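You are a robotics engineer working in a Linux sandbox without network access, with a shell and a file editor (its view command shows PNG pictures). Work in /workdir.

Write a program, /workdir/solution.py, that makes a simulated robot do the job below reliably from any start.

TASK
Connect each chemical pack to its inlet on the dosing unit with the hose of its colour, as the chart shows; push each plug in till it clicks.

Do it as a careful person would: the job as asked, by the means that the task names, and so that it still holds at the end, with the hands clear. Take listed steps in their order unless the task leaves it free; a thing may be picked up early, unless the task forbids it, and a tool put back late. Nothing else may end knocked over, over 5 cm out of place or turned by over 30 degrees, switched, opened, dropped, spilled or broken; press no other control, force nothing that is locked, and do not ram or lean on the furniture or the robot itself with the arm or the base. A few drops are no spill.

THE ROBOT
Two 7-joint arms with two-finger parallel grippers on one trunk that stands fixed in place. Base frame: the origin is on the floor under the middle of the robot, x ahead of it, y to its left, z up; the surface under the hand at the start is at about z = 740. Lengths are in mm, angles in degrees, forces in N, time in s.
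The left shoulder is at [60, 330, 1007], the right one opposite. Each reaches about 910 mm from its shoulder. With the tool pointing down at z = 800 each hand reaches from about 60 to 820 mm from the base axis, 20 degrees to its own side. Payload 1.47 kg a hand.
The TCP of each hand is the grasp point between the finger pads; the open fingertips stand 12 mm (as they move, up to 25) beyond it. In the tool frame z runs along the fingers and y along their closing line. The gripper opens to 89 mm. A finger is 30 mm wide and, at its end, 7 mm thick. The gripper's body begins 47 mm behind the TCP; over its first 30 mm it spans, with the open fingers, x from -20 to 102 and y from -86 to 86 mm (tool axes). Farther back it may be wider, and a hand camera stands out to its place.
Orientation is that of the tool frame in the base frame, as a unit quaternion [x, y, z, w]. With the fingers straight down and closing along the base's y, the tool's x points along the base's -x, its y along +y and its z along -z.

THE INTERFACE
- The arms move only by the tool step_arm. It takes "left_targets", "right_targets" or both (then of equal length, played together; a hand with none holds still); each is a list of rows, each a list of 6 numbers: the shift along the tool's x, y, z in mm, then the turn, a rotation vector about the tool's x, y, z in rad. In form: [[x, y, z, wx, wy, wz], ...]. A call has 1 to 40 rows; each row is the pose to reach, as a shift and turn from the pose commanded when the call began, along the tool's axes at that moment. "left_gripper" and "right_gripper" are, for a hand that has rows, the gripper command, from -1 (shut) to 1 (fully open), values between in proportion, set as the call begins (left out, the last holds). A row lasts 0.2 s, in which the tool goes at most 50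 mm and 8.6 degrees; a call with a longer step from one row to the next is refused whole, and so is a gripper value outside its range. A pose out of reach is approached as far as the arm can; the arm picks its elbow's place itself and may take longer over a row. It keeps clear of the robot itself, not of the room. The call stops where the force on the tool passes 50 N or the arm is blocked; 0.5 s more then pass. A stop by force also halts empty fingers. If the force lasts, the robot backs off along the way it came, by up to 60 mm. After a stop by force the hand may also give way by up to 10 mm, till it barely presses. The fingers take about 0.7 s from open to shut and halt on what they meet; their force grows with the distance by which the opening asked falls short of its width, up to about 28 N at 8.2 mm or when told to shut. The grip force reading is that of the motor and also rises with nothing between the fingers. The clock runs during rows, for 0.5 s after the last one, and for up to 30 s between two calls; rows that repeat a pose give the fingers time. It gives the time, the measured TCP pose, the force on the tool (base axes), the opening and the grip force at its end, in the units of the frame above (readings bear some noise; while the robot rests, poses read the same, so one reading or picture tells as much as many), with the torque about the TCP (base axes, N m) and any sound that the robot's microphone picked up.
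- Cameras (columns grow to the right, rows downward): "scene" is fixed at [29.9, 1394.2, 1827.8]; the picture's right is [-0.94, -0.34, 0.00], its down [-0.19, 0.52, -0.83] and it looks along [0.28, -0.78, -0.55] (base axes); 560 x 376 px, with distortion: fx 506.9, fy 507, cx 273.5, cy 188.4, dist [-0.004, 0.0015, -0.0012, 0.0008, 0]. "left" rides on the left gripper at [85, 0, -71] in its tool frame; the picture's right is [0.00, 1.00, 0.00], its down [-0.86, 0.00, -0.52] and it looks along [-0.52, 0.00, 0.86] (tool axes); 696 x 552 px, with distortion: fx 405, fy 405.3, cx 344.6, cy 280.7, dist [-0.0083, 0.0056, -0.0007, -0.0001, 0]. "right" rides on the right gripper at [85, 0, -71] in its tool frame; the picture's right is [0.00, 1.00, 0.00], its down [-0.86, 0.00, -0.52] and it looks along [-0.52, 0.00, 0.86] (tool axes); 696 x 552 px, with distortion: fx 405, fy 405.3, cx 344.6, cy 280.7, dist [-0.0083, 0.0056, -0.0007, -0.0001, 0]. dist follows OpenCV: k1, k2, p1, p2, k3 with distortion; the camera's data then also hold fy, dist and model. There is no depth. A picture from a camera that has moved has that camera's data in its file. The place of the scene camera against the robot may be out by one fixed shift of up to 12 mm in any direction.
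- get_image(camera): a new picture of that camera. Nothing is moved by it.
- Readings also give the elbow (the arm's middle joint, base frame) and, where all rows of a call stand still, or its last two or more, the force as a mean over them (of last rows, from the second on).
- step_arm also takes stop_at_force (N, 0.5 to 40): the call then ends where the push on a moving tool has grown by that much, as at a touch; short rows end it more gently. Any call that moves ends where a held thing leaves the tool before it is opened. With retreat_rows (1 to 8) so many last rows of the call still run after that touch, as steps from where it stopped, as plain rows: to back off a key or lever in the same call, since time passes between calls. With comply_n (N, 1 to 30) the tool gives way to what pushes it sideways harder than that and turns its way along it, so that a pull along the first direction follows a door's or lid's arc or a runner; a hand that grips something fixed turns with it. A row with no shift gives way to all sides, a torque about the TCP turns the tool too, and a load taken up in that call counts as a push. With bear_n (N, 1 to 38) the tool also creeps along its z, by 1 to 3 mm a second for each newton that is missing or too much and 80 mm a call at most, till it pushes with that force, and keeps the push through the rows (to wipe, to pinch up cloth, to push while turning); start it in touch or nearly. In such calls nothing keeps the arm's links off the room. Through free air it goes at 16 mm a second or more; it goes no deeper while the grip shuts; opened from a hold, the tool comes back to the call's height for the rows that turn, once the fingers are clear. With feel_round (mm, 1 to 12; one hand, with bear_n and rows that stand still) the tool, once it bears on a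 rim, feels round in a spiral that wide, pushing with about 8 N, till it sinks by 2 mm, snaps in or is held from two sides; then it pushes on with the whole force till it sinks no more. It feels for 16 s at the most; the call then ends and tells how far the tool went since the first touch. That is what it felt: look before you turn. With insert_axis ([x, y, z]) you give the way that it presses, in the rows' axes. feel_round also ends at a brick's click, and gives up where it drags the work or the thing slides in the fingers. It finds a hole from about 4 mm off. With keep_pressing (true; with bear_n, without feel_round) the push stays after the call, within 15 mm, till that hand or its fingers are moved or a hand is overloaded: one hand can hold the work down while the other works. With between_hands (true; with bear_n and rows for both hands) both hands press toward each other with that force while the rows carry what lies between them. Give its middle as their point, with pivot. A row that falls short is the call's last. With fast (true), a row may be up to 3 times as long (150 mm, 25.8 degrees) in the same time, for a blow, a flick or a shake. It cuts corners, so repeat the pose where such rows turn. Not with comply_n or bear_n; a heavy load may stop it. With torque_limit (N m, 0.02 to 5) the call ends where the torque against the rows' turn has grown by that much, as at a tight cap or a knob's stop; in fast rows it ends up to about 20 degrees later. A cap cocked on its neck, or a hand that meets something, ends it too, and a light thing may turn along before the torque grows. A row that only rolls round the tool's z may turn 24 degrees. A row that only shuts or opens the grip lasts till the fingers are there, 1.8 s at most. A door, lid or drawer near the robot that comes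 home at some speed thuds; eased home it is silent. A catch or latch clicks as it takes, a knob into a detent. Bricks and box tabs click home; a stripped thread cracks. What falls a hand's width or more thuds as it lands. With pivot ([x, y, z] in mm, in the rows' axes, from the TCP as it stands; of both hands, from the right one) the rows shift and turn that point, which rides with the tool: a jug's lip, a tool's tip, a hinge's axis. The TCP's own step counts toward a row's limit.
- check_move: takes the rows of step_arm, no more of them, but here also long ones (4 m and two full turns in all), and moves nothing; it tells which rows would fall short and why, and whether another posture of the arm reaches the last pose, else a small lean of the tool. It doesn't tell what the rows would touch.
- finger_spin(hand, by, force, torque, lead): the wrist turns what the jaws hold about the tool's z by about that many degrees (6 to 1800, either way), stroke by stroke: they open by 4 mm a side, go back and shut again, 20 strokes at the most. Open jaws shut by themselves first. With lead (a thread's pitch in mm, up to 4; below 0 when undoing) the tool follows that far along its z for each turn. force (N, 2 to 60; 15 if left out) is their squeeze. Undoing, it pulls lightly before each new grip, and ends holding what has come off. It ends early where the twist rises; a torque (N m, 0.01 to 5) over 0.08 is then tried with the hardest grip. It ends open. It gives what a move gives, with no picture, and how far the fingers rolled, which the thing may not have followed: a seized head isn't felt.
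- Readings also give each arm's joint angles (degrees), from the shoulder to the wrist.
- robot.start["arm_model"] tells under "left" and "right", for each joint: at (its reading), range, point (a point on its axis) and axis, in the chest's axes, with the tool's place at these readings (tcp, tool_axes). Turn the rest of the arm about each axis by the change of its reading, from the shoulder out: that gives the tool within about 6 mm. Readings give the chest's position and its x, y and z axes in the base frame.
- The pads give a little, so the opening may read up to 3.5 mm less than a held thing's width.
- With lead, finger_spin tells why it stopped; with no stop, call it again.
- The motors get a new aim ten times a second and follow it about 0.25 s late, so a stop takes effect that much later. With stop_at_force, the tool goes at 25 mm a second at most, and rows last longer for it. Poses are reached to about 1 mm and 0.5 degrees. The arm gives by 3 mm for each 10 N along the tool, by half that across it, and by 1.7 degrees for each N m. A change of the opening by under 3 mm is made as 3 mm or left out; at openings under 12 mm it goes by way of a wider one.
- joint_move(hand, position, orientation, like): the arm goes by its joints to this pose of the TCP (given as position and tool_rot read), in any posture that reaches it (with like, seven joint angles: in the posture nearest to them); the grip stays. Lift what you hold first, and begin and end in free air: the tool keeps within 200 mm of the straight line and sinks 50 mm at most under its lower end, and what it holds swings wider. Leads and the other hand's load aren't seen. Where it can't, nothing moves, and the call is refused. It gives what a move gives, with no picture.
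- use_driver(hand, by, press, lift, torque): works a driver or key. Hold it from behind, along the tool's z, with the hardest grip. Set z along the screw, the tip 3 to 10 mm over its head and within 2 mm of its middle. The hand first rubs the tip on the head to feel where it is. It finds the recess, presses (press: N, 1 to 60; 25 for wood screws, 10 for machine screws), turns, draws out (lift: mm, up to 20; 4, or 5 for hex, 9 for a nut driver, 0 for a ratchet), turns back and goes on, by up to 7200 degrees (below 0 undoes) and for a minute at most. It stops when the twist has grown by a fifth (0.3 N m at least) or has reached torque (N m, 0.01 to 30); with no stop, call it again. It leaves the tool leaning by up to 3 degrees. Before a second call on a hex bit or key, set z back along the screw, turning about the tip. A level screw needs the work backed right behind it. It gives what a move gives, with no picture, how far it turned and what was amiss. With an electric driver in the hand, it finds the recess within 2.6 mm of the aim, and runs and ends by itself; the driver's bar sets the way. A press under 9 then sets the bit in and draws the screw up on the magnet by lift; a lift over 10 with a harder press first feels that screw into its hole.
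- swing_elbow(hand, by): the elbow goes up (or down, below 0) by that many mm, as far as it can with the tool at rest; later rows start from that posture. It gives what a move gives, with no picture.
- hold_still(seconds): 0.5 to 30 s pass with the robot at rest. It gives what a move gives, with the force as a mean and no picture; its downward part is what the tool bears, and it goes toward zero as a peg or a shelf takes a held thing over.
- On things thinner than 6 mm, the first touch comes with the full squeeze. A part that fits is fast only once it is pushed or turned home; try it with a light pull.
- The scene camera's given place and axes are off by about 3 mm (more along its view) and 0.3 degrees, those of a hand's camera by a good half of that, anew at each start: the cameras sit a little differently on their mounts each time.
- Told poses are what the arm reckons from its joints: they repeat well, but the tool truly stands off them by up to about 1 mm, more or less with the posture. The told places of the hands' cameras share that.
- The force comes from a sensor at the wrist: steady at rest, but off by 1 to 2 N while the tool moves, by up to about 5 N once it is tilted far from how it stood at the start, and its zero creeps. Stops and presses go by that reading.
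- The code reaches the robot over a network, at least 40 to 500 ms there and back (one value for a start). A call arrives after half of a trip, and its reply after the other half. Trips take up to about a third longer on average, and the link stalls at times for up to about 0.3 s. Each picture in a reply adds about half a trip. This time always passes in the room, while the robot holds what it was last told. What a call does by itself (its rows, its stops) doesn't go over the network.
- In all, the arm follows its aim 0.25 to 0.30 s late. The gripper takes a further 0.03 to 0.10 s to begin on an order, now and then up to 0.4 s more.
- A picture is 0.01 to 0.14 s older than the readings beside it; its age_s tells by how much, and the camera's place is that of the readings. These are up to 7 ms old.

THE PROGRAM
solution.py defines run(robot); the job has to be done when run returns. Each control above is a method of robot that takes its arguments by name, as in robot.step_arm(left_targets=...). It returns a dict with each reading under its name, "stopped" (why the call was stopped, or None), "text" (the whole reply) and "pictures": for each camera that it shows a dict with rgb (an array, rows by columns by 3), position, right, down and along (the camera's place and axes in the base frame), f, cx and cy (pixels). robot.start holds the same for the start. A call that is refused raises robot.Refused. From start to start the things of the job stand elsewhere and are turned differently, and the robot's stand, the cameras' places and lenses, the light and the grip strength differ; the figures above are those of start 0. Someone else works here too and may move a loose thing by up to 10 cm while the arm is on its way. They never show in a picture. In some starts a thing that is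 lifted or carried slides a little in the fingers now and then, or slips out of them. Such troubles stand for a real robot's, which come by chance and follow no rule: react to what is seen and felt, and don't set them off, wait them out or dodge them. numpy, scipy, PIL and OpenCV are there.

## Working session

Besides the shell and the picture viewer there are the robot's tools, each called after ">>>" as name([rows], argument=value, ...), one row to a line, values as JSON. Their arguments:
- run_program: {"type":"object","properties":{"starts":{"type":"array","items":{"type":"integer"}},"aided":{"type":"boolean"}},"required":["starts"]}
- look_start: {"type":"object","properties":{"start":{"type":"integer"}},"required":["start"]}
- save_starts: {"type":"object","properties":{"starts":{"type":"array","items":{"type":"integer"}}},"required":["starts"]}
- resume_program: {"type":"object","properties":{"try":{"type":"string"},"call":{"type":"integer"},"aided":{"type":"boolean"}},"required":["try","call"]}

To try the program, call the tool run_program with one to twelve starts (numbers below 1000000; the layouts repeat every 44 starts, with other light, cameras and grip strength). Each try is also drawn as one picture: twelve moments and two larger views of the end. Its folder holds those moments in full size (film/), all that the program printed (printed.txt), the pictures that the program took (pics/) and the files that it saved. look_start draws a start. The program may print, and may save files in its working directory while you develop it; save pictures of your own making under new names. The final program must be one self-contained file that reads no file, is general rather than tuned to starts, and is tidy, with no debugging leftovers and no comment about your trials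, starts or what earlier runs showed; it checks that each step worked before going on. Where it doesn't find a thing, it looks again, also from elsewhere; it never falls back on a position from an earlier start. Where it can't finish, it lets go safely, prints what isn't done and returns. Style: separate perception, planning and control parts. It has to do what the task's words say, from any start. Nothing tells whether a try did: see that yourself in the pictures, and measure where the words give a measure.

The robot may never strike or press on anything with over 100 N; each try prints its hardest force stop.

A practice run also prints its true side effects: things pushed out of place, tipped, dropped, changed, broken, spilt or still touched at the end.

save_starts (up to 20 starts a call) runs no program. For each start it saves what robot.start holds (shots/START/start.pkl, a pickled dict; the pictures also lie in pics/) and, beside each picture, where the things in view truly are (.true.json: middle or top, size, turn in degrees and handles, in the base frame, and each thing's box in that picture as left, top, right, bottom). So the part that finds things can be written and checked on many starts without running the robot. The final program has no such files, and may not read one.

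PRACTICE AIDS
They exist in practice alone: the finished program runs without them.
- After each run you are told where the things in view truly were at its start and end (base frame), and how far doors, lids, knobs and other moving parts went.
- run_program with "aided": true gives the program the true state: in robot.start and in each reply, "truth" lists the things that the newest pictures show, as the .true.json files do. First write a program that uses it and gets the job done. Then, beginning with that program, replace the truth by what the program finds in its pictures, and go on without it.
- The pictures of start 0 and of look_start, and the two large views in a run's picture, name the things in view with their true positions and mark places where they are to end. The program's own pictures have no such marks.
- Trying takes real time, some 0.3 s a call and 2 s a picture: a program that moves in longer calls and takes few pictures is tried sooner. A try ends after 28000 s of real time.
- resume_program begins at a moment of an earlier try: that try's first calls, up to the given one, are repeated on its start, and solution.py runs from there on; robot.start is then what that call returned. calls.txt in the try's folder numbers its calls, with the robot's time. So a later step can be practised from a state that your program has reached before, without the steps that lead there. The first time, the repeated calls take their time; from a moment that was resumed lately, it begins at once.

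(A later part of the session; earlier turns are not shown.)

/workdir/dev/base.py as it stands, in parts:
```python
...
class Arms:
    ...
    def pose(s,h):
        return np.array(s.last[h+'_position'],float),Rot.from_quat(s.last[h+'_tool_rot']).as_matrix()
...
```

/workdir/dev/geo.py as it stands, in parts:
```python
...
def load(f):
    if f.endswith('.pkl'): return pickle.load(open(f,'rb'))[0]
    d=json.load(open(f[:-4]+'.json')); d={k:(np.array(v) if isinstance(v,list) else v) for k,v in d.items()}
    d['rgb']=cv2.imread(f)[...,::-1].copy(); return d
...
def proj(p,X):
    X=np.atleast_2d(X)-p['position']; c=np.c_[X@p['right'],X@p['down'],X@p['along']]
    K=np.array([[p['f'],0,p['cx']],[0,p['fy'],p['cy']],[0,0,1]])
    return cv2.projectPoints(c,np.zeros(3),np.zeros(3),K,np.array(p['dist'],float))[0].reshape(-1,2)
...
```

View /tmp/m1.png

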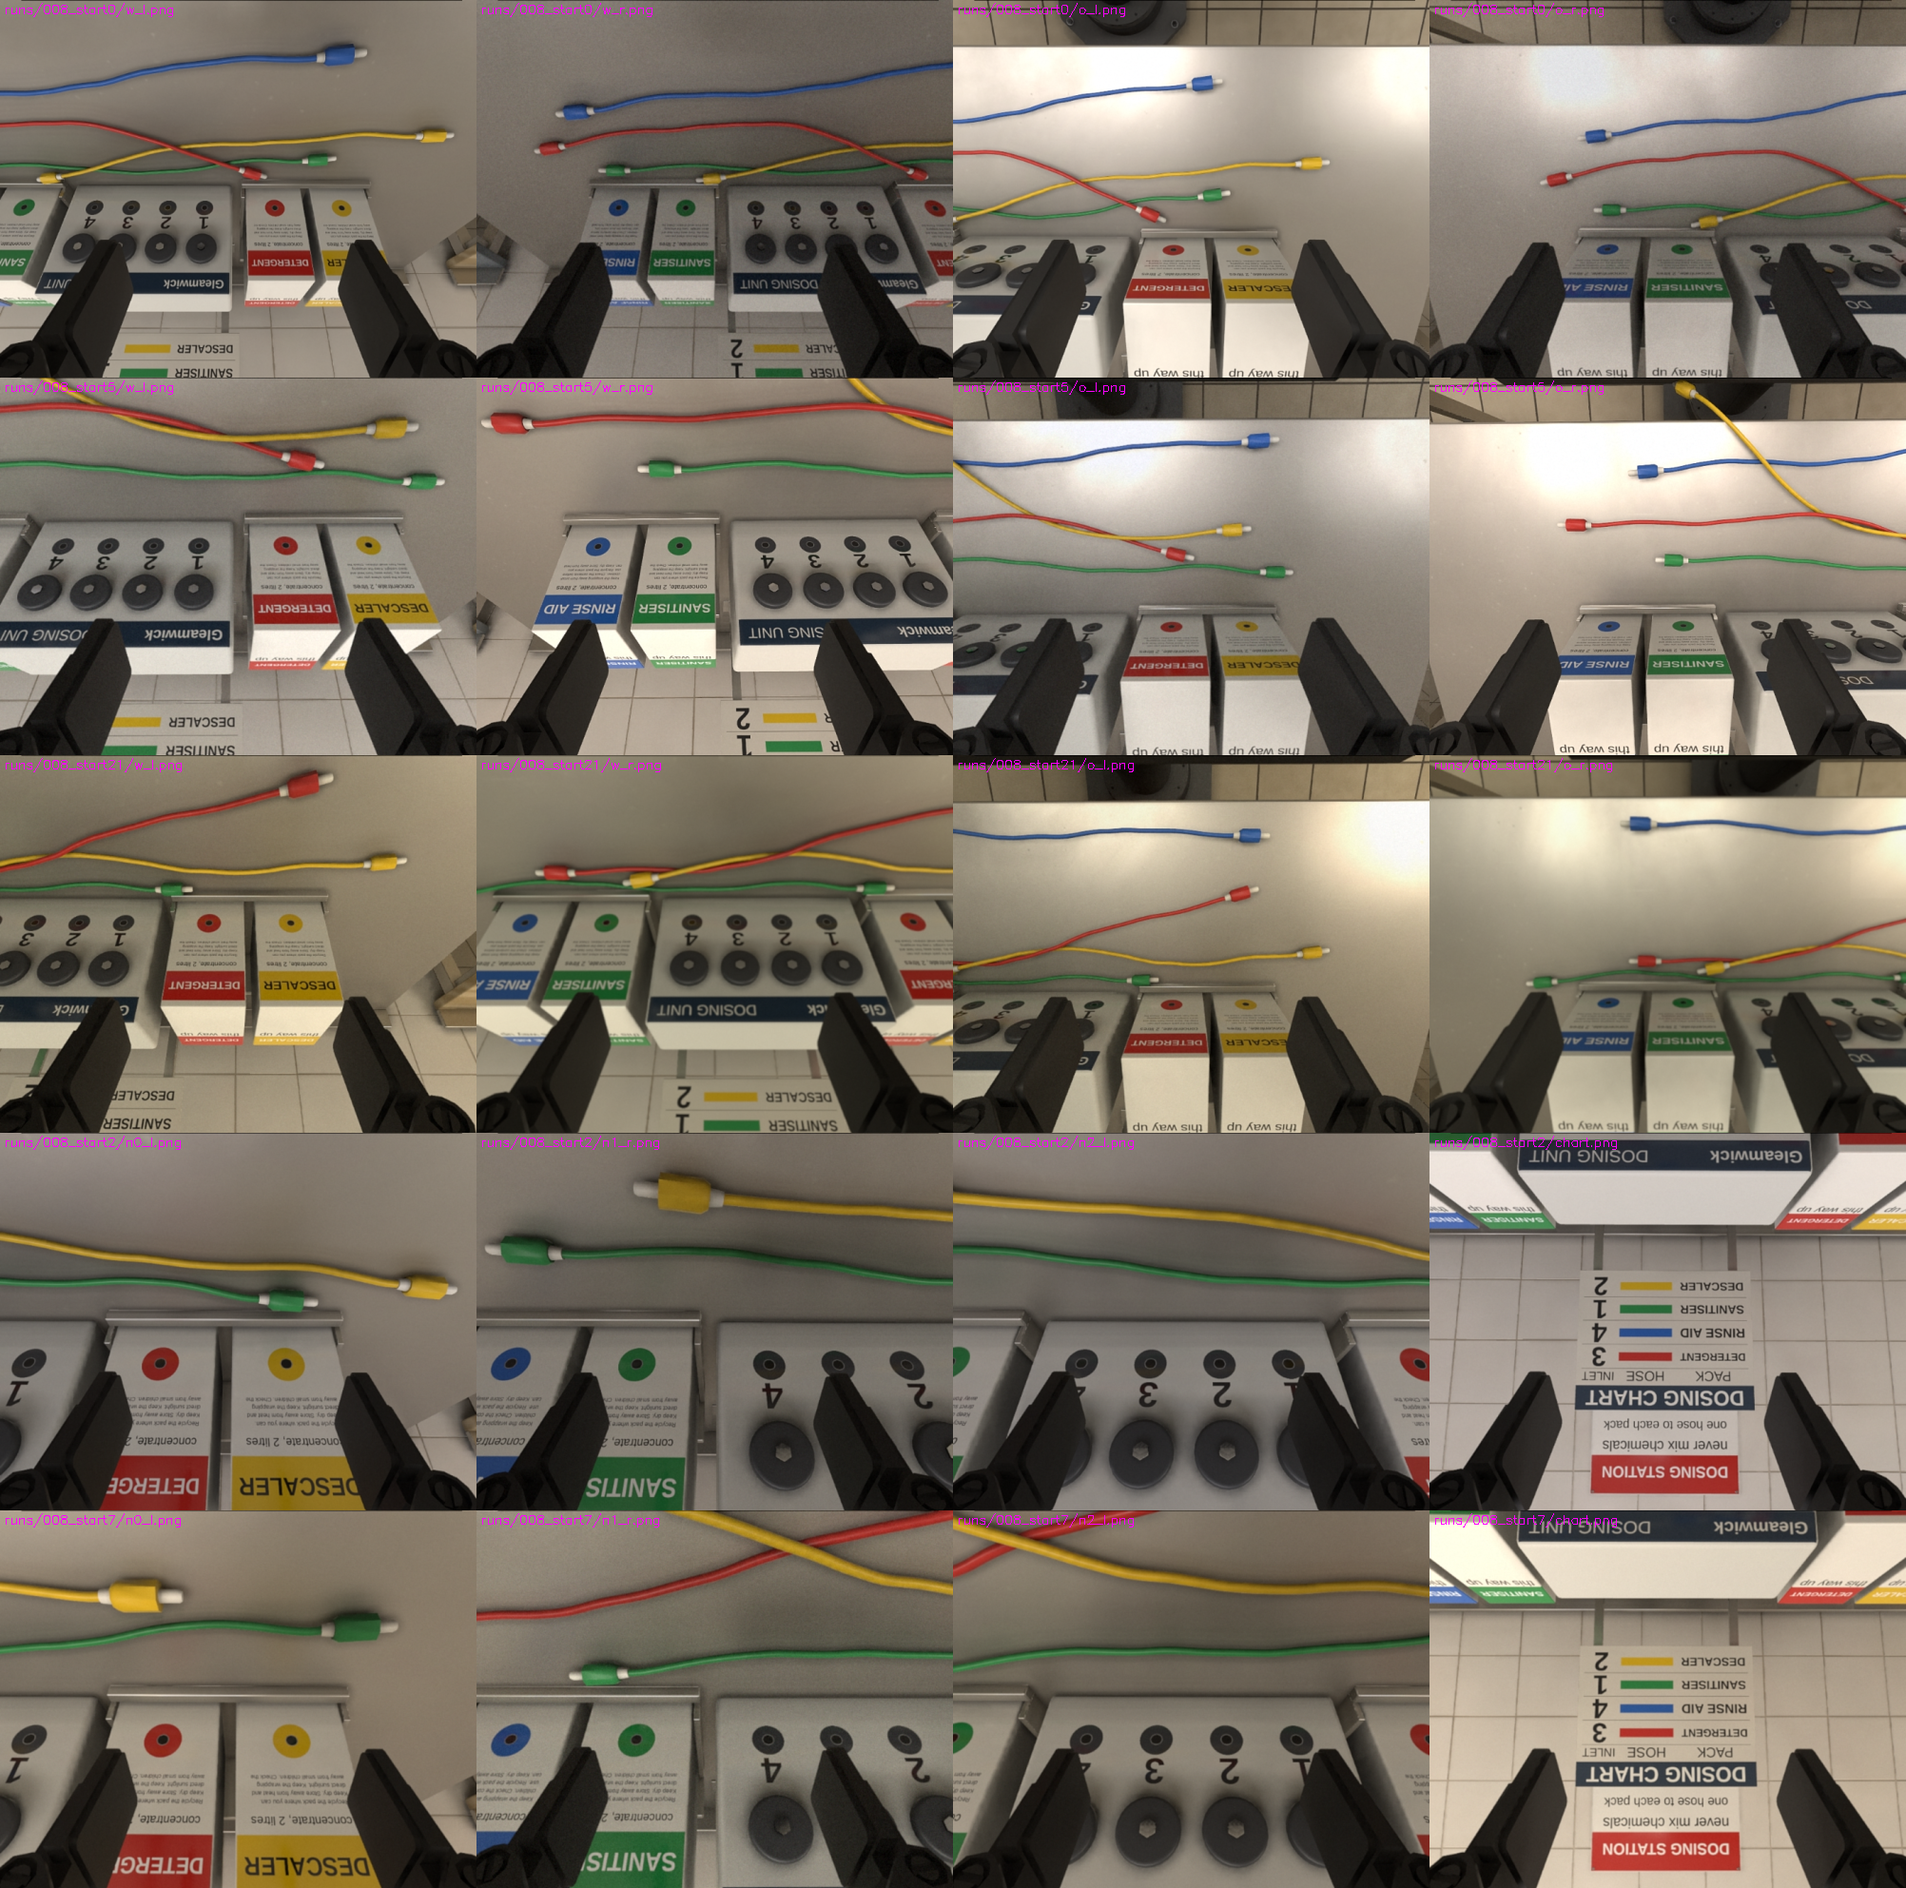

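```bash
cd /workdir; mkdir -p src; cat > src/a_common.py <<'E'
"""Connect each chemical pack to its inlet on the dosing unit with the hose of its colour.

Parts: facts and geometry, perception, planning, control, and the job that ties them together.
Lengths are in mm, angles in degrees and forces in N.
"""
import itertools
from dataclasses import dataclass, field

import cv2
import numpy as np
from scipy import ndimage
from scipy.optimize import least_squares, linear_sum_assignment
from scipy.spatial.transform import Rotation

# ======================================================================================
# Facts and geometry
# ======================================================================================

HANDS = {"left": 1.0, "right": -1.0}            # the side of the robot that each arm is on
UP = np.array([0.0, 0.0, 1.0])
TABLE = 740.0                                   # nominal; felt for at every grasp

HUES = {"red": 1.0, "yellow": 45.0, "green": 138.0, "blue": 217.0}

# A plug, along its axis from the middle of its eight-sided barrel.
BARREL_R, BARREL_HALF, TAPER, TAPER_R = 9.0, 15.0, 4.0, 6.3
SPIGOT, SPIGOT_R, COLLAR, COLLAR_R, HOSE_R = 14.0, 3.75, 8.0, 4.6, 3.2

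# The station: the discs round the sockets, and what stands out from its front.
PACK_DISC_R, INLET_DISC_R, HOLE_R = 16.0, 14.0, 4.6
PACK_HALF_WIDTH, STATION_HEIGHT, STATION_DEPTH = 62.0, 192.0, 175.0
RAIL_OUT, RAIL_HEIGHT, PUMP_OUT, PUMP_FROM = 14.0, 14.0, 15.0, 98.0

# The gripper, in the tool frame.
FULL_OPENING, PAD_HALF, PAD_THICK, FINGER_END = 89.0, 15.0, 7.0, 25.5


class Trouble(Exception):
    """A step did not work; the hand is to be made safe and the step planned anew."""


def unit(v):
    v = np.asarray(v, float)
    return v / np.linalg.norm(v, axis=-1, keepdims=True)


def turn(axis, degrees):
    return Rotation.from_rotvec(np.radians(degrees) * np.asarray(axis, float)).as_matrix()


def heading(v):
    return float(np.degrees(np.arctan2(v[1], v[0])))


def wrap(degrees):
    return (degrees + 180.0) % 360.0 - 180.0


def axis_frame(yaw, pitch=0.0, roll=0.0):
    """A frame whose x has this heading and rises by pitch; roll turns it about that x."""
    return turn(UP, yaw) @ turn([0, 1, 0], -pitch) @ turn([1, 0, 0], roll)


def tool_axes(yaw, tilt, roll=0.0):
    """Fingers down, then tilted towards the heading, with the camera trailing."""
    return axis_frame(yaw, tilt, roll) if roll == 0 else axis_frame(yaw, 0, roll) @ axis_frame(0, tilt)


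@dataclass
class Pose:
    p: np.ndarray
    R: np.ndarray

    def apply(self, points):
        return np.asarray(points, float) @ self.R.T + self.p

    def local(self, points):
        return (np.asarray(points, float) - self.p) @ self.R

    def __matmul__(self, other):
        return Pose(self.apply(other.p), self.R @ other.R)

    def inverse(self):
        return Pose(-self.p @ self.R, self.R.T)

    def shifted(self, by):
        return Pose(self.p + np.asarray(by, float), self.R)

    def gap(self, other):
        """Distance and angle to another pose."""
        angle = Rotation.from_matrix(self.R.T @ other.R).magnitude()
        return float(np.linalg.norm(other.p - self.p)), float(np.degrees(angle))

    def towards(self, other, share):
        spin = Rotation.from_matrix(self.R.T @ other.R).as_rotvec()
        return Pose(self.p + share * (other.p - self.p), self.R @ Rotation.from_rotvec(share * spin).as_matrix())
E
python3 - <<'E'
import re
s=open('/workdir/src/a_common.py').read()
s=s.replace('''    return axis_frame(yaw, tilt, roll) if roll == 0 else axis_frame(yaw, 0, roll) @ axis_frame(0, tilt)
''','''    return axis_frame(yaw, 0.0, roll) @ axis_frame(0.0, tilt) @ np.diag([-1.0, 1.0, -1.0])
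''')
open('/workdir/src/a_common.py','w').write(s)
import sys; sys.path.insert(0,'/workdir/dev')
from geo import *
import glob
# colour stats at true plug positions
st={k:[] for k in('red','yellow','green','blue')}; bg=[]
for s in range(30):
  for c in('left','right'):
    p=load(f'/workdir/shots/{s}/pics/000_{c}.png'); im=p['rgb'].astype(np.float32)
    mx=im.max(2);mn=im.min(2); m=(mx>60)&(mx<245)&((mx-mn)<.4*mx)
    g=np.median(im[m]/im[m].mean(1,keepdims=True),0); im=im/g
    a=im[...,0]-(im[...,1]+im[...,2])/2;b=(im[...,1]-im[...,2])*.866
    sat=np.hypot(a,b)/(im.max(2)+10);hue=np.degrees(np.arctan2(b,a))
    for t in json.load(open(f'/workdir/shots/{s}/pics/000_{c}.true.json'))['things']:
        if 'plug' in t['name'] and 'box' in t:
            u,v=proj(p,t['centre'])[0].round().astype(int)
            if 5<u<690 and 5<v<340: st[t['name'].split()[0]].append((hue[v,u],sat[v,u]))
    bg.append((*g,np.percentile(sat[m],99)))
np.set_printoptions(precision=2,suppress=True)
for k,v in st.items(): print(k,len(v),np.percentile(v,[0,3,50,97,100],axis=0).T)
print(np.percentile(bg,[0,50,100],axis=0))
ims=[]
for s in (0,21):
    M=np.max([load(f'/workdir/runs/008_start{s}/{n}_r.pkl')['rgb'] for n in('w','n0','n1','n2','o')],0)
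    ims.append(cv2.resize((255*(M[330:552,60:260]/255.)**.6).astype(np.uint8),None,fx=4,fy=4,interpolation=cv2.INTER_CUBIC))
cv2.imwrite('/tmp/m1.png',np.hstack(ims)[...,::-1])
E
```

```text
red 83 [[-2.84 -1.63  0.07  1.21  2.01]
 [ 0.49  0.49  0.58  0.64  0.66]]
yellow 79 [[47.21 47.79 48.93 49.66 50.15]
 [ 0.52  0.55  0.64  0.68  0.7 ]]
green 86 [[135.48 136.52 139.24 141.21 143.26]
 [  0.35   0.38   0.44   0.48   0.5 ]]
blue 68 [[-139.81 -139.58 -138.59 -137.27 -136.53]
 [   0.46    0.48    0.56    0.59    0.59]]
[[1.01 1.   0.84 0.16]
 [1.08 1.01 0.92 0.25]
 [1.15 1.03 0.97 0.31]]
```

View /tmp/m1.png

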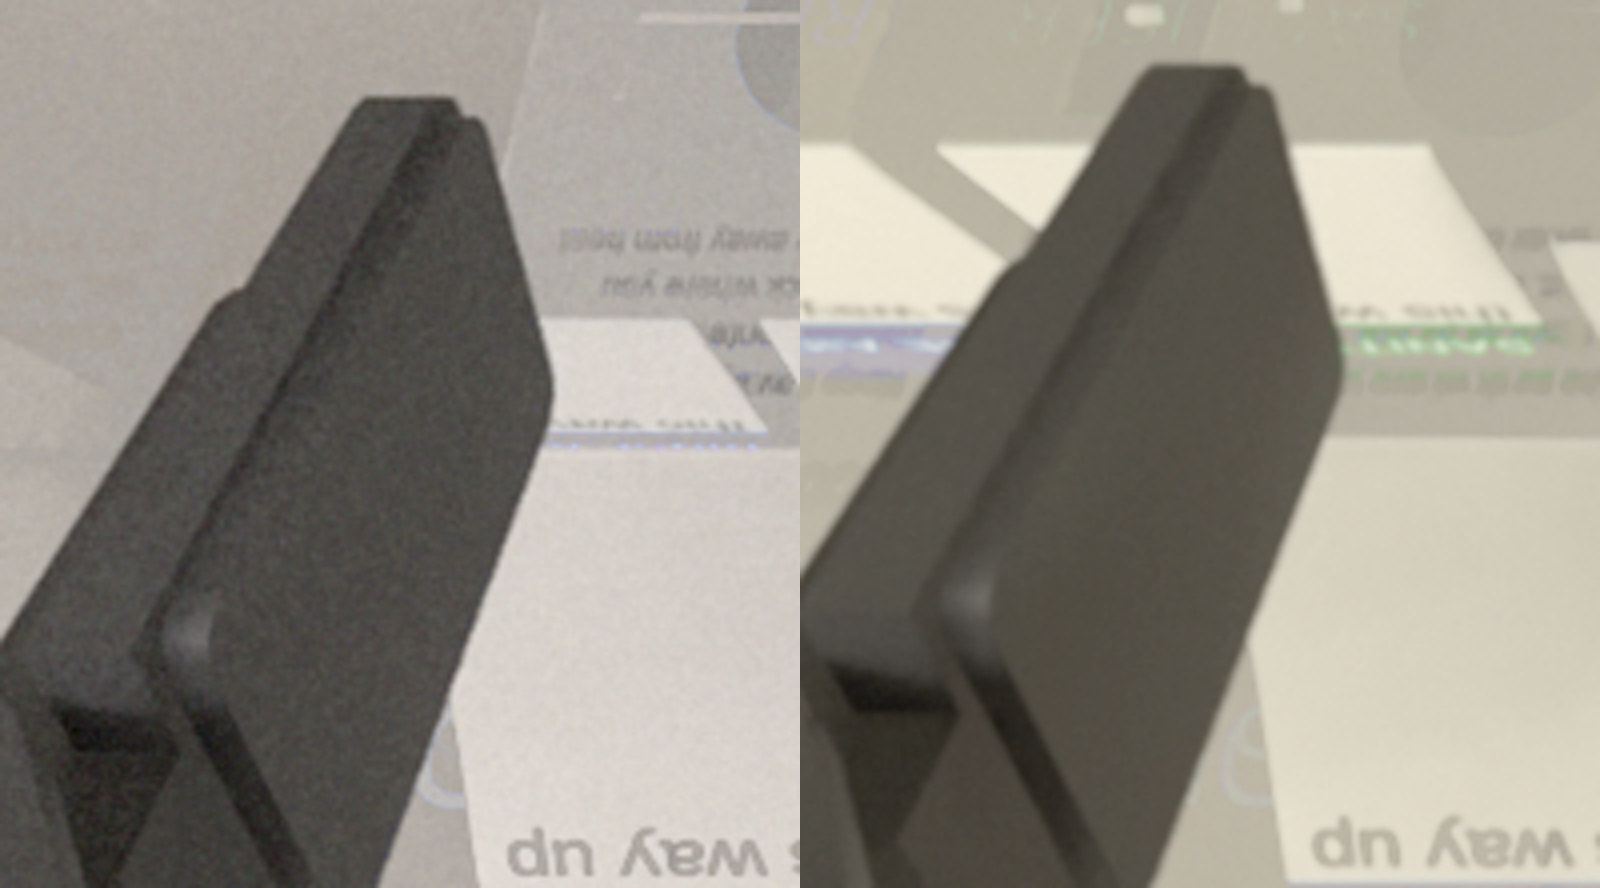

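```bash
cd /workdir && ls -la . src dev runs shots | head -120 && cat src/a_common.py
```

```text
.:
total 40
drwxr-xr-x  8 agent agent 4096 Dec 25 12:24 .
drwxr-xr-x 22 root  root  4096 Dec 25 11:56 ..
drwxr-xr-x  2 agent agent 4096 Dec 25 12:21 dev
drwxr-xr-x  2 agent agent 4096 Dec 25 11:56 pics
drwxr-xr-x 19 agent agent 4096 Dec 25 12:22 runs
drwxr-xr-x 32 agent agent 4096 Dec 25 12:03 shots
-rw-r--r--  1 agent agent 3694 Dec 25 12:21 solution.py
drwxr-xr-x  2 agent agent 4096 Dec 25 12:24 src
drwxr-xr-x  3 agent agent 4096 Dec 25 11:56 start0

dev:
total 40
drwxr-xr-x 2 agent agent 4096 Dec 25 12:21 .
drwxr-xr-x 8 agent agent 4096 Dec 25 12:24 ..
-rw-r--r-- 1 agent agent 1787 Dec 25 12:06 base.py
-rw-r--r-- 1 agent agent 1063 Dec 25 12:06 e1.py
-rw-r--r-- 1 agent agent  940 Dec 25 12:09 e2.py
-rw-r--r-- 1 agent agent 1884 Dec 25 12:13 e3.py
-rw-r--r-- 1 agent agent  694 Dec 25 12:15 e4.py
-rw-r--r-- 1 agent agent 1907 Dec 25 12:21 e5.py
-rw-r--r-- 1 agent agent 1512 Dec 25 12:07 geo.py
-rw-r--r-- 1 agent agent  880 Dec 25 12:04 montage.py

runs:
total 76
drwxr-xr-x 19 agent agent 4096 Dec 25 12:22 .
drwxr-xr-x  8 agent agent 4096 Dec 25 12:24 ..
drwxr-xr-x  3 agent agent 4096 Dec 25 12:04 003_start5
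drwxr-xr-x  4 agent agent 4096 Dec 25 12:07 004_start3
drwxr-xr-x  4 agent agent 4096 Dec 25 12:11 005_start3
drwxr-xr-x  4 agent agent 4096 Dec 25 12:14 006_start3
drwxr-xr-x  4 agent agent 4096 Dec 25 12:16 007_start3
drwxr-xr-x  4 agent agent 4096 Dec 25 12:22 008_start0
drwxr-xr-x  4 agent agent 4096 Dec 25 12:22 008_start1
drwxr-xr-x  4 agent agent 4096 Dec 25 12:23 008_start15
drwxr-xr-x  4 agent agent 4096 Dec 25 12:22 008_start2
drwxr-xr-x  4 agent agent 4096 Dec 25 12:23 008_start20
drwxr-xr-x  4 agent agent 4096 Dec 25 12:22 008_start21
drwxr-xr-x  4 agent agent 4096 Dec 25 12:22 008_start26
drwxr-xr-x  4 agent agent 4096 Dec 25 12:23 008_start28
drwxr-xr-x  4 agent agent 4096 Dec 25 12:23 008_start5
drwxr-xr-x  4 agent agent 4096 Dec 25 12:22 008_start6
drwxr-xr-x  4 agent agent 4096 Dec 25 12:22 008_start7
drwxr-xr-x  4 agent agent 4096 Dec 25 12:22 008_start9

shots:
total 128
drwxr-xr-x 32 agent agent 4096 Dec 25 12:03 .
drwxr-xr-x  8 agent agent 4096 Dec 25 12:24 ..
drwxr-xr-x  3 agent agent 4096 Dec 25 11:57 0
drwxr-xr-x  3 agent agent 4096 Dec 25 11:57 1
drwxr-xr-x  3 agent agent 4096 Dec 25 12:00 10
drwxr-xr-x  3 agent agent 4096 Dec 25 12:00 11
drwxr-xr-x  3 agent agent 4096 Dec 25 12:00 12
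drwxr-xr-x  3 agent agent 4096 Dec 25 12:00 13
drwxr-xr-x  3 agent agent 4096 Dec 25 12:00 14
drwxr-xr-x  3 agent agent 4096 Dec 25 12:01 15
drwxr-xr-x  3 agent agent 4096 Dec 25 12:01 16
drwxr-xr-x  3 agent agent 4096 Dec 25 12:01 17
drwxr-xr-x  3 agent agent 4096 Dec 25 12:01 18
drwxr-xr-x  3 agent agent 4096 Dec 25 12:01 19
drwxr-xr-x  3 agent agent 4096 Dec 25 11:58 2
drwxr-xr-x  3 agent agent 4096 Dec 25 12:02 20
drwxr-xr-x  3 agent agent 4096 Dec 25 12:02 21
drwxr-xr-x  3 agent agent 4096 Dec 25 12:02 22
drwxr-xr-x  3 agent agent 4096 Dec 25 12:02 23
drwxr-xr-x  3 agent agent 4096 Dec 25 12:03 24
drwxr-xr-x  3 agent agent 4096 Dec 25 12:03 25
drwxr-xr-x  3 agent agent 4096 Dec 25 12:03 26
drwxr-xr-x  3 agent agent 4096 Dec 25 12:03 27
drwxr-xr-x  3 agent agent 4096 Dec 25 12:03 28
drwxr-xr-x  3 agent agent 4096 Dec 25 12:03 29
drwxr-xr-x  3 agent agent 4096 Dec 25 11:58 3
drwxr-xr-x  3 agent agent 4096 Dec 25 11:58 4
drwxr-xr-x  3 agent agent 4096 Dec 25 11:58 5
drwxr-xr-x  3 agent agent 4096 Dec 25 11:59 6
drwxr-xr-x  3 agent agent 4096 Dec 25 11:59 7
drwxr-xr-x  3 agent agent 4096 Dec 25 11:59 8
drwxr-xr-x  3 agent agent 4096 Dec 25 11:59 9

src:
total 12
drwxr-xr-x 2 agent agent 4096 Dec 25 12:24 .
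drwxr-xr-x 8 agent agent 4096 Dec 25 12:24 ..
-rw-r--r-- 1 agent agent 3353 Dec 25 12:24 a_common.py
"""Connect each chemical pack to its inlet on the dosing unit with the hose of its colour.

Parts: facts and geometry, perception, planning, control, and the job that ties them together.
Lengths are in mm, angles in degrees and forces in N.
"""
import itertools
from dataclasses import dataclass, field

import cv2
import numpy as np
from scipy import ndimage
from scipy.optimize import least_squares, linear_sum_assignment
from scipy.spatial.transform import Rotation

# ======================================================================================
# Facts and geometry
# ======================================================================================

HANDS = {"left": 1.0, "right": -1.0}            # the side of the robot that each arm is on
UP = np.array([0.0, 0.0, 1.0])
TABLE = 740.0                                   # nominal; felt for at every grasp

HUES = {"red": 1.0, "yellow": 45.0, "green": 138.0, "blue": 217.0}

# A plug, along its axis from the middle of its eight-sided barrel.
BARREL_R, BARREL_HALF, TAPER, TAPER_R = 9.0, 15.0, 4.0, 6.3
SPIGOT, SPIGOT_R, COLLAR, COLLAR_R, HOSE_R = 14.0, 3.75, 8.0, 4.6, 3.2

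# The station: the discs round the sockets, and what stands out from its front.
PACK_DISC_R, INLET_DISC_R, HOLE_R = 16.0, 14.0, 4.6
PACK_HALF_WIDTH, STATION_HEIGHT, STATION_DEPTH = 62.0, 192.0, 175.0
RAIL_OUT, RAIL_HEIGHT, PUMP_OUT, PUMP_FROM = 14.0, 14.0, 15.0, 98.0

# The gripper, in the tool frame.
FULL_OPENING, PAD_HALF, PAD_THICK, FINGER_END = 89.0, 15.0, 7.0, 25.5


class Trouble(Exception):
    """A step did not work; the hand is to be made safe and the step planned anew."""


def unit(v):
    v = np.asarray(v, float)
    return v / np.linalg.norm(v, axis=-1, keepdims=True)


def turn(axis, degrees):
    return Rotation.from_rotvec(np.radians(degrees) * np.asarray(axis, float)).as_matrix()


def heading(v):
    return float(np.degrees(np.arctan2(v[1], v[0])))


def wrap(degrees):
    return (degrees + 180.0) % 360.0 - 180.0


def axis_frame(yaw, pitch=0.0, roll=0.0):
    """A frame whose x has this heading and rises by pitch; roll turns it about that x."""
    return turn(UP, yaw) @ turn([0, 1, 0], -pitch) @ turn([1, 0, 0], roll)


def tool_axes(yaw, tilt, roll=0.0):
    """Fingers down, then tilted towards the heading, with the camera trailing."""
    return axis_frame(yaw, 0.0, roll) @ axis_frame(0.0, tilt) @ np.diag([-1.0, 1.0, -1.0])


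@dataclass
class Pose:
    p: np.ndarray
    R: np.ndarray

    def apply(self, points):
        return np.asarray(points, float) @ self.R.T + self.p

    def local(self, points):
        return (np.asarray(points, float) - self.p) @ self.R

    def __matmul__(self, other):
        return Pose(self.apply(other.p), self.R @ other.R)

    def inverse(self):
        return Pose(-self.p @ self.R, self.R.T)

    def shifted(self, by):
        return Pose(self.p + np.asarray(by, float), self.R)

    def gap(self, other):
        """Distance and angle to another pose."""
        angle = Rotation.from_matrix(self.R.T @ other.R).magnitude()
        return float(np.linalg.norm(other.p - self.p)), float(np.degrees(angle))

    def towards(self, other, share):
        spin = Rotation.from_matrix(self.R.T @ other.R).as_rotvec()
        return Pose(self.p + share * (other.p - self.p), self.R @ Rotation.from_rotvec(share * spin).as_matrix())
```

```bash
cd /workdir && cat dev/geo.py dev/base.py dev/e5.py dev/montage.py; nproc; free -g; python3 -c "import cv2, scipy, numpy; print(cv2.__version__, scipy.__version__, numpy.__version__)"
```

```text
import numpy as np, cv2, pickle, json
def load(f):
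    if f.endswith('.pkl'): return pickle.load(open(f,'rb'))[0]
    d=json.load(open(f[:-4]+'.json')); d={k:(np.array(v) if isinstance(v,list) else v) for k,v in d.items()}
    d['rgb']=cv2.imread(f)[...,::-1].copy(); return d
def ray(p,uv):
    K=np.array([[p['f'],0,p['cx']],[0,p['fy'],p['cy']],[0,0,1]])
    n=cv2.undistortPoints(np.array(uv,float).reshape(-1,1,2),K,np.array(p['dist'],float)).reshape(-1,2)
    d=n[:,:1]*p['right']+n[:,1:]*p['down']+p['along']
    return d/np.linalg.norm(d,axis=1,keepdims=True)
def hit(p,uv,ax,val):
    d=ray(p,uv); return p['position']+d*((val-p['position'][ax])/d[:,ax])[:,None]
def tri(obs):
    A=np.zeros((3,3));b=np.zeros(3)
    for p,uv in obs:
        d=ray(p,uv)[0];M=np.eye(3)-np.outer(d,d);A+=M;b+=M@p['position']
    return np.linalg.solve(A,b)
def proj(p,X):
    X=np.atleast_2d(X)-p['position']; c=np.c_[X@p['right'],X@p['down'],X@p['along']]
    K=np.array([[p['f'],0,p['cx']],[0,p['fy'],p['cy']],[0,0,1]])
    return cv2.projectPoints(c,np.zeros(3),np.zeros(3),K,np.array(p['dist'],float))[0].reshape(-1,2)
def ortho(p,ax,val,r0,r1,res=0.5):
    a=np.arange(r0[0],r0[1],res*np.sign(r0[1]-r0[0]));b=np.arange(r1[0],r1[1],res*np.sign(r1[1]-r1[0]))
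    A,B=np.meshgrid(a,b)
    X=np.stack([np.full_like(A,val),A,B],-1) if ax==0 else np.stack([B,A,np.full_like(A,val)],-1)
    uv=proj(p,X.reshape(-1,3)).reshape(*A.shape,2).astype(np.float32)
    return cv2.remap(p['rgb'],uv[...,0],uv[...,1],cv2.INTER_CUBIC)
import numpy as np, cv2, pickle, time
from scipy.spatial.transform import Rotation as Rot

def tool_rot(yaw, tilt):
    t=np.radians(tilt)
    R=np.array([[-np.cos(t),0,np.sin(t)],[0,1,0],[-np.sin(t),0,-np.cos(t)]])
    return Rot.from_euler('z',yaw,degrees=True).as_matrix()@R

class Arms:
    def __init__(s,robot):
        s.r=robot; s.last=robot.start; s.n=0
        s.cmd={h:s.pose(h) for h in('left','right')}
    def pose(s,h):
        return np.array(s.last[h+'_position'],float),Rot.from_quat(s.last[h+'_tool_rot']).as_matrix()
    def rows(s,h,p,R,step=40,turn=7,n=None):
        p0,R0=s.cmd[h]
        d=R0.T@(np.array(p,float)-p0); w=Rot.from_matrix(R0.T@R).as_rotvec()
        n=n or max(1,int(np.ceil(max(np.linalg.norm(d)/step,np.degrees(np.linalg.norm(w))/turn))))
        return [list(map(float,np.r_[d,w]*k/n)) for k in range(1,n+1)]
    def move(s,h,p,R,grip=None,step=40,turn=7,hold=0,**kw):
        rows=s.rows(h,p,R,step,turn); rows+= [rows[-1]]*hold
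        a={h+'_targets':rows}
        if grip is not None: a[h+'_gripper']=grip/89*2-1
        t=time.time()
        s.last=s.r.step_arm(**a,**kw)
        s.cmd[h]=(np.array(p,float),R) if not s.last['stopped'] else s.pose(h)
        q,Q=s.pose(h)
        print(h,'->',np.round(p,1),'got',q,'err deg %.2f'%np.degrees(Rot.from_matrix(Q.T@R).magnitude()),'stop',s.last['stopped'],'open',s.last[h+'_opening'],'F',s.last[h+'_wrist_force'],'J',s.last[h+'_joint angles'],'pics',list(s.last.get('pictures',{})),'t',s.last['t'],'wall %.1f'%(time.time()-t))
        return s.last
    def pic(s,c,name):
        r=s.r.get_image(camera=c); p=r['pictures'][c]
        pickle.dump((p,{k:v for k,v in s.last.items() if k!='pictures'}),open(name+'.pkl','wb'))
        cv2.imwrite(name+'.png',p['rgb'][...,::-1])
        return p
def both(A,pl,Rl,pr,Rr):
    n=max(len(A.rows('left',pl,Rl)),len(A.rows('right',pr,Rr)))
    A.last=A.r.step_arm(left_targets=A.rows('left',pl,Rl,n=n),right_targets=A.rows('right',pr,Rr,n=n))
    A.cmd={'left':(np.array(pl,float),Rl),'right':(np.array(pr,float),Rr)}
    print('both',np.round(A.pose('left')[0]-pl,1),np.round(A.pose('right')[0]-pr,1),A.last['left_joint angles'],A.last['right_joint angles'])
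def run(robot):
    A=Arms(robot); R=tool_rot(0,24)
    both(A,[330,150,1000],R,[330,-150,1000],R)
    A.pic('left','w_l'); A.pic('right','w_r')
    T=A.r.get_image(camera='scene')['truth']+robot.start['truth']+A.r.get_image(camera='left')['truth']+A.r.get_image(camera='right')['truth']
    t=[t for t in T if 'pack' in t['name']][0]
    F=t['centre'][0]-75; c=t['centre'][1]-{'des':315,'det':205,'san':-205,'rin':-315}[t['name'][:3]]
    pickle.dump((F,c),open('Fc.pkl','wb'))
    both(A,[F-110,c+270,870],R,[F-110,c-270,870],R); A.pic('left','n0_l'); A.pic('right','n0_r')
    both(A,[F-110,c+140,870],R,[F-110,c-140,870],R); A.pic('left','n1_l'); A.pic('right','n1_r')
    both(A,[F-110,c+0,870],R,[F-150,c-300,1000],R); A.pic('left','n2_l')
    both(A,[F-120,c+0,1120],tool_rot(0,52),[F-150,c-300,1000],R); A.pic('left','chart')
    both(A,[F-150,c+300,1000],R,[F-150,c-300,1000],R)
    both(A,[F-150,c+300,1000],R,[F-110,c,870],R); A.pic('right','n2_r')
    R2=tool_rot(0,-15)
    both(A,[F-130,c+230,1070],R2,[F-130,c-230,1070],R2); A.pic('left','o_l'); A.pic('right','o_r')
    for h,s in(('left',1),('right',-1)):
        for yaw,y in((90,300),(90,500),(0,400),(-30,300),(-60,200),(150,250),(180,250),(-90,-100),(90,-100),(0,-300)):
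            r1=A.rows(h,[F-200,c+s*y,900],tool_rot(s*yaw/2,0),n=1)+A.rows(h,[F-200,c+s*y,830],tool_rot(s*yaw*.99,24),n=1)+A.rows(h,[F-200,c+s*y,770],tool_rot(s*yaw*.99,24),n=1)
            print(h,yaw,y,robot.check_move(**{h+'_targets':r1})['text'][:150])
import sys, cv2, numpy as np
def montage(files, cols, scale=1.0, out='/tmp/m.png', labels=None):
    ims=[]
    for i,f in enumerate(files):
        im=cv2.imread(f) if isinstance(f,str) else f.copy()
        if scale!=1: im=cv2.resize(im,None,fx=scale,fy=scale,interpolation=cv2.INTER_AREA if scale<1 else cv2.INTER_CUBIC)
        l=labels[i] if labels else (f[-28:] if isinstance(f,str) else str(i))
        cv2.putText(im,str(l),(4,14),cv2.FONT_HERSHEY_SIMPLEX,0.45,(255,0,255),1)
        ims.append(im)
    h=max(i.shape[0] for i in ims); w=max(i.shape[1] for i in ims)
    rows=(len(ims)+cols-1)//cols
    M=np.zeros((rows*h,cols*w,3),np.uint8)
    for k,im in enumerate(ims):
        M[k//cols*h:k//cols*h+im.shape[0],k%cols*w:k%cols*w+im.shape[1]]=im
    cv2.imwrite(out,M)
if __name__=='__main__':
    montage(sys.argv[4:],int(sys.argv[2]),float(sys.argv[3]),sys.argv[1])
2
               total        used        free      shared  buff/cache   available
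Mem:               3           0           3           0           0           3
Swap:              0           0           0
4.12.0 1.16.1 2.3.5
```

```bash
cd /workdir && python3 dev/montage.py /tmp/m.png 2 1.0 runs/008_start0/o_l.png runs/008_start0/o_r.png runs/008_start0/w_l.png runs/008_start0/n1_l.png; python3 dev/montage.py /tmp/m2.png 3 0.75 runs/006_start3/a{0,1,2,3,4,5,6,7,8}.png; ls runs/006_start3 runs/008_start0; cat dev/e3.py
```

```text
runs/006_start3:
a0.pkl
a0.png
a1.pkl
a1.png
a2.pkl
a2.png
a3.pkl
a3.png
a4.pkl
a4.png
a5.pkl
a5.png
a6.pkl
a6.png
a7.pkl
a7.png
a8.pkl
a8.png
calls.txt
film
film.png
pics
printed.txt
s0.pkl
s0.png
s1.pkl
s1.png
solution.py

runs/008_start0:
Fc.pkl
calls.txt
chart.pkl
chart.png
film
film.png
n0_l.pkl
n0_l.png
n0_r.pkl
n0_r.png
n1_l.pkl
n1_l.png
n1_r.pkl
n1_r.png
n2_l.pkl
n2_l.png
n2_r.pkl
n2_r.png
o_l.pkl
o_l.png
o_r.pkl
o_r.png
pics
printed.txt
solution.py
w_l.pkl
w_l.png
w_r.pkl
w_r.png
TILT=24
def truth_plugs(r,col):
    T=r['truth']; h=[t for t in T if t['name']==col+' hose'][0]; ends=np.array(h['corners'])
    out=[]
    for t in T:
        if t['name']==col+' hose plug':
            c=np.array(t['centre']); e=ends[np.argmin(np.linalg.norm(ends-c,axis=1))]
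            d=c-e; d[2]=0; out.append((c,d/np.linalg.norm(d)))
    return out
def show(r):
    print([l for l in r['text'].split('\n') if 'sound' in l or 'click' in l or 'felt' in l or 'since' in l], {k:v for k,v in r.items() if k not in('truth','text','pictures') and not k.startswith(('right','chest'))})
def run(robot):
    A=Arms(robot)
    A.move('right',[330,-250,1100],tool_rot(0,0))
    c,d=[p for p in truth_plugs(robot.start,'yellow') if p[0][1]>0][0]
    yaw=np.degrees(np.arctan2(d[1],d[0])); R=tool_rot(yaw,TILT); t=np.radians(TILT)
    fwd=15*np.cos(t)+25.5*np.sin(t); up=25.5*np.cos(t)+15*np.sin(t)+1-9
    off=13-2.5-fwd
    P=c+d*off+[0,0,up]
    A.move('left',P+[0,0,60],R,grip=28); A.pic('left','a0')
    A.move('left',P,R,step=10,stop_at_force=8); A.pic('left','a1')
    show(A.move('left',P,R,grip=0,hold=2)); A.pic('left','a2')
    A.move('left',P+[0,0,60],R,step=20); A.pic('left','a3')
    R=tool_rot(0,TILT)
    S=np.array([510,325,791.]); Q=S+[off-27,0,up]
    A.move('left',Q+[-25,0,0],R,step=20); A.pic('left','a4'); A.pic('scene','s0')
    A.move('left',Q+[-6,0,0],R,step=20); A.pic('left','a5')
    for k in range(-4,20,2):
        r=A.move('left',Q+[k,0,0],R,step=2,hold=2,stop_at_force=25); show(r)
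        if r['stopped'] or r['left_wrist_force'][0]<-25: break
    A.pic('left','a6')
    p,_=A.cmd['left']
    r=A.move('left',p+[-3,0,0],R,step=1,hold=2); show(r)
    r=A.move('left',p+[-5,0,0],R,step=1,hold=2); show(r)
    r=A.move('left',p+[-4,0,0],R,grip=30,hold=2); show(r); A.pic('left','a7')
    A.move('left',p+[-20,0,60],R); A.pic('left','a8'); A.pic('scene','s1')
```

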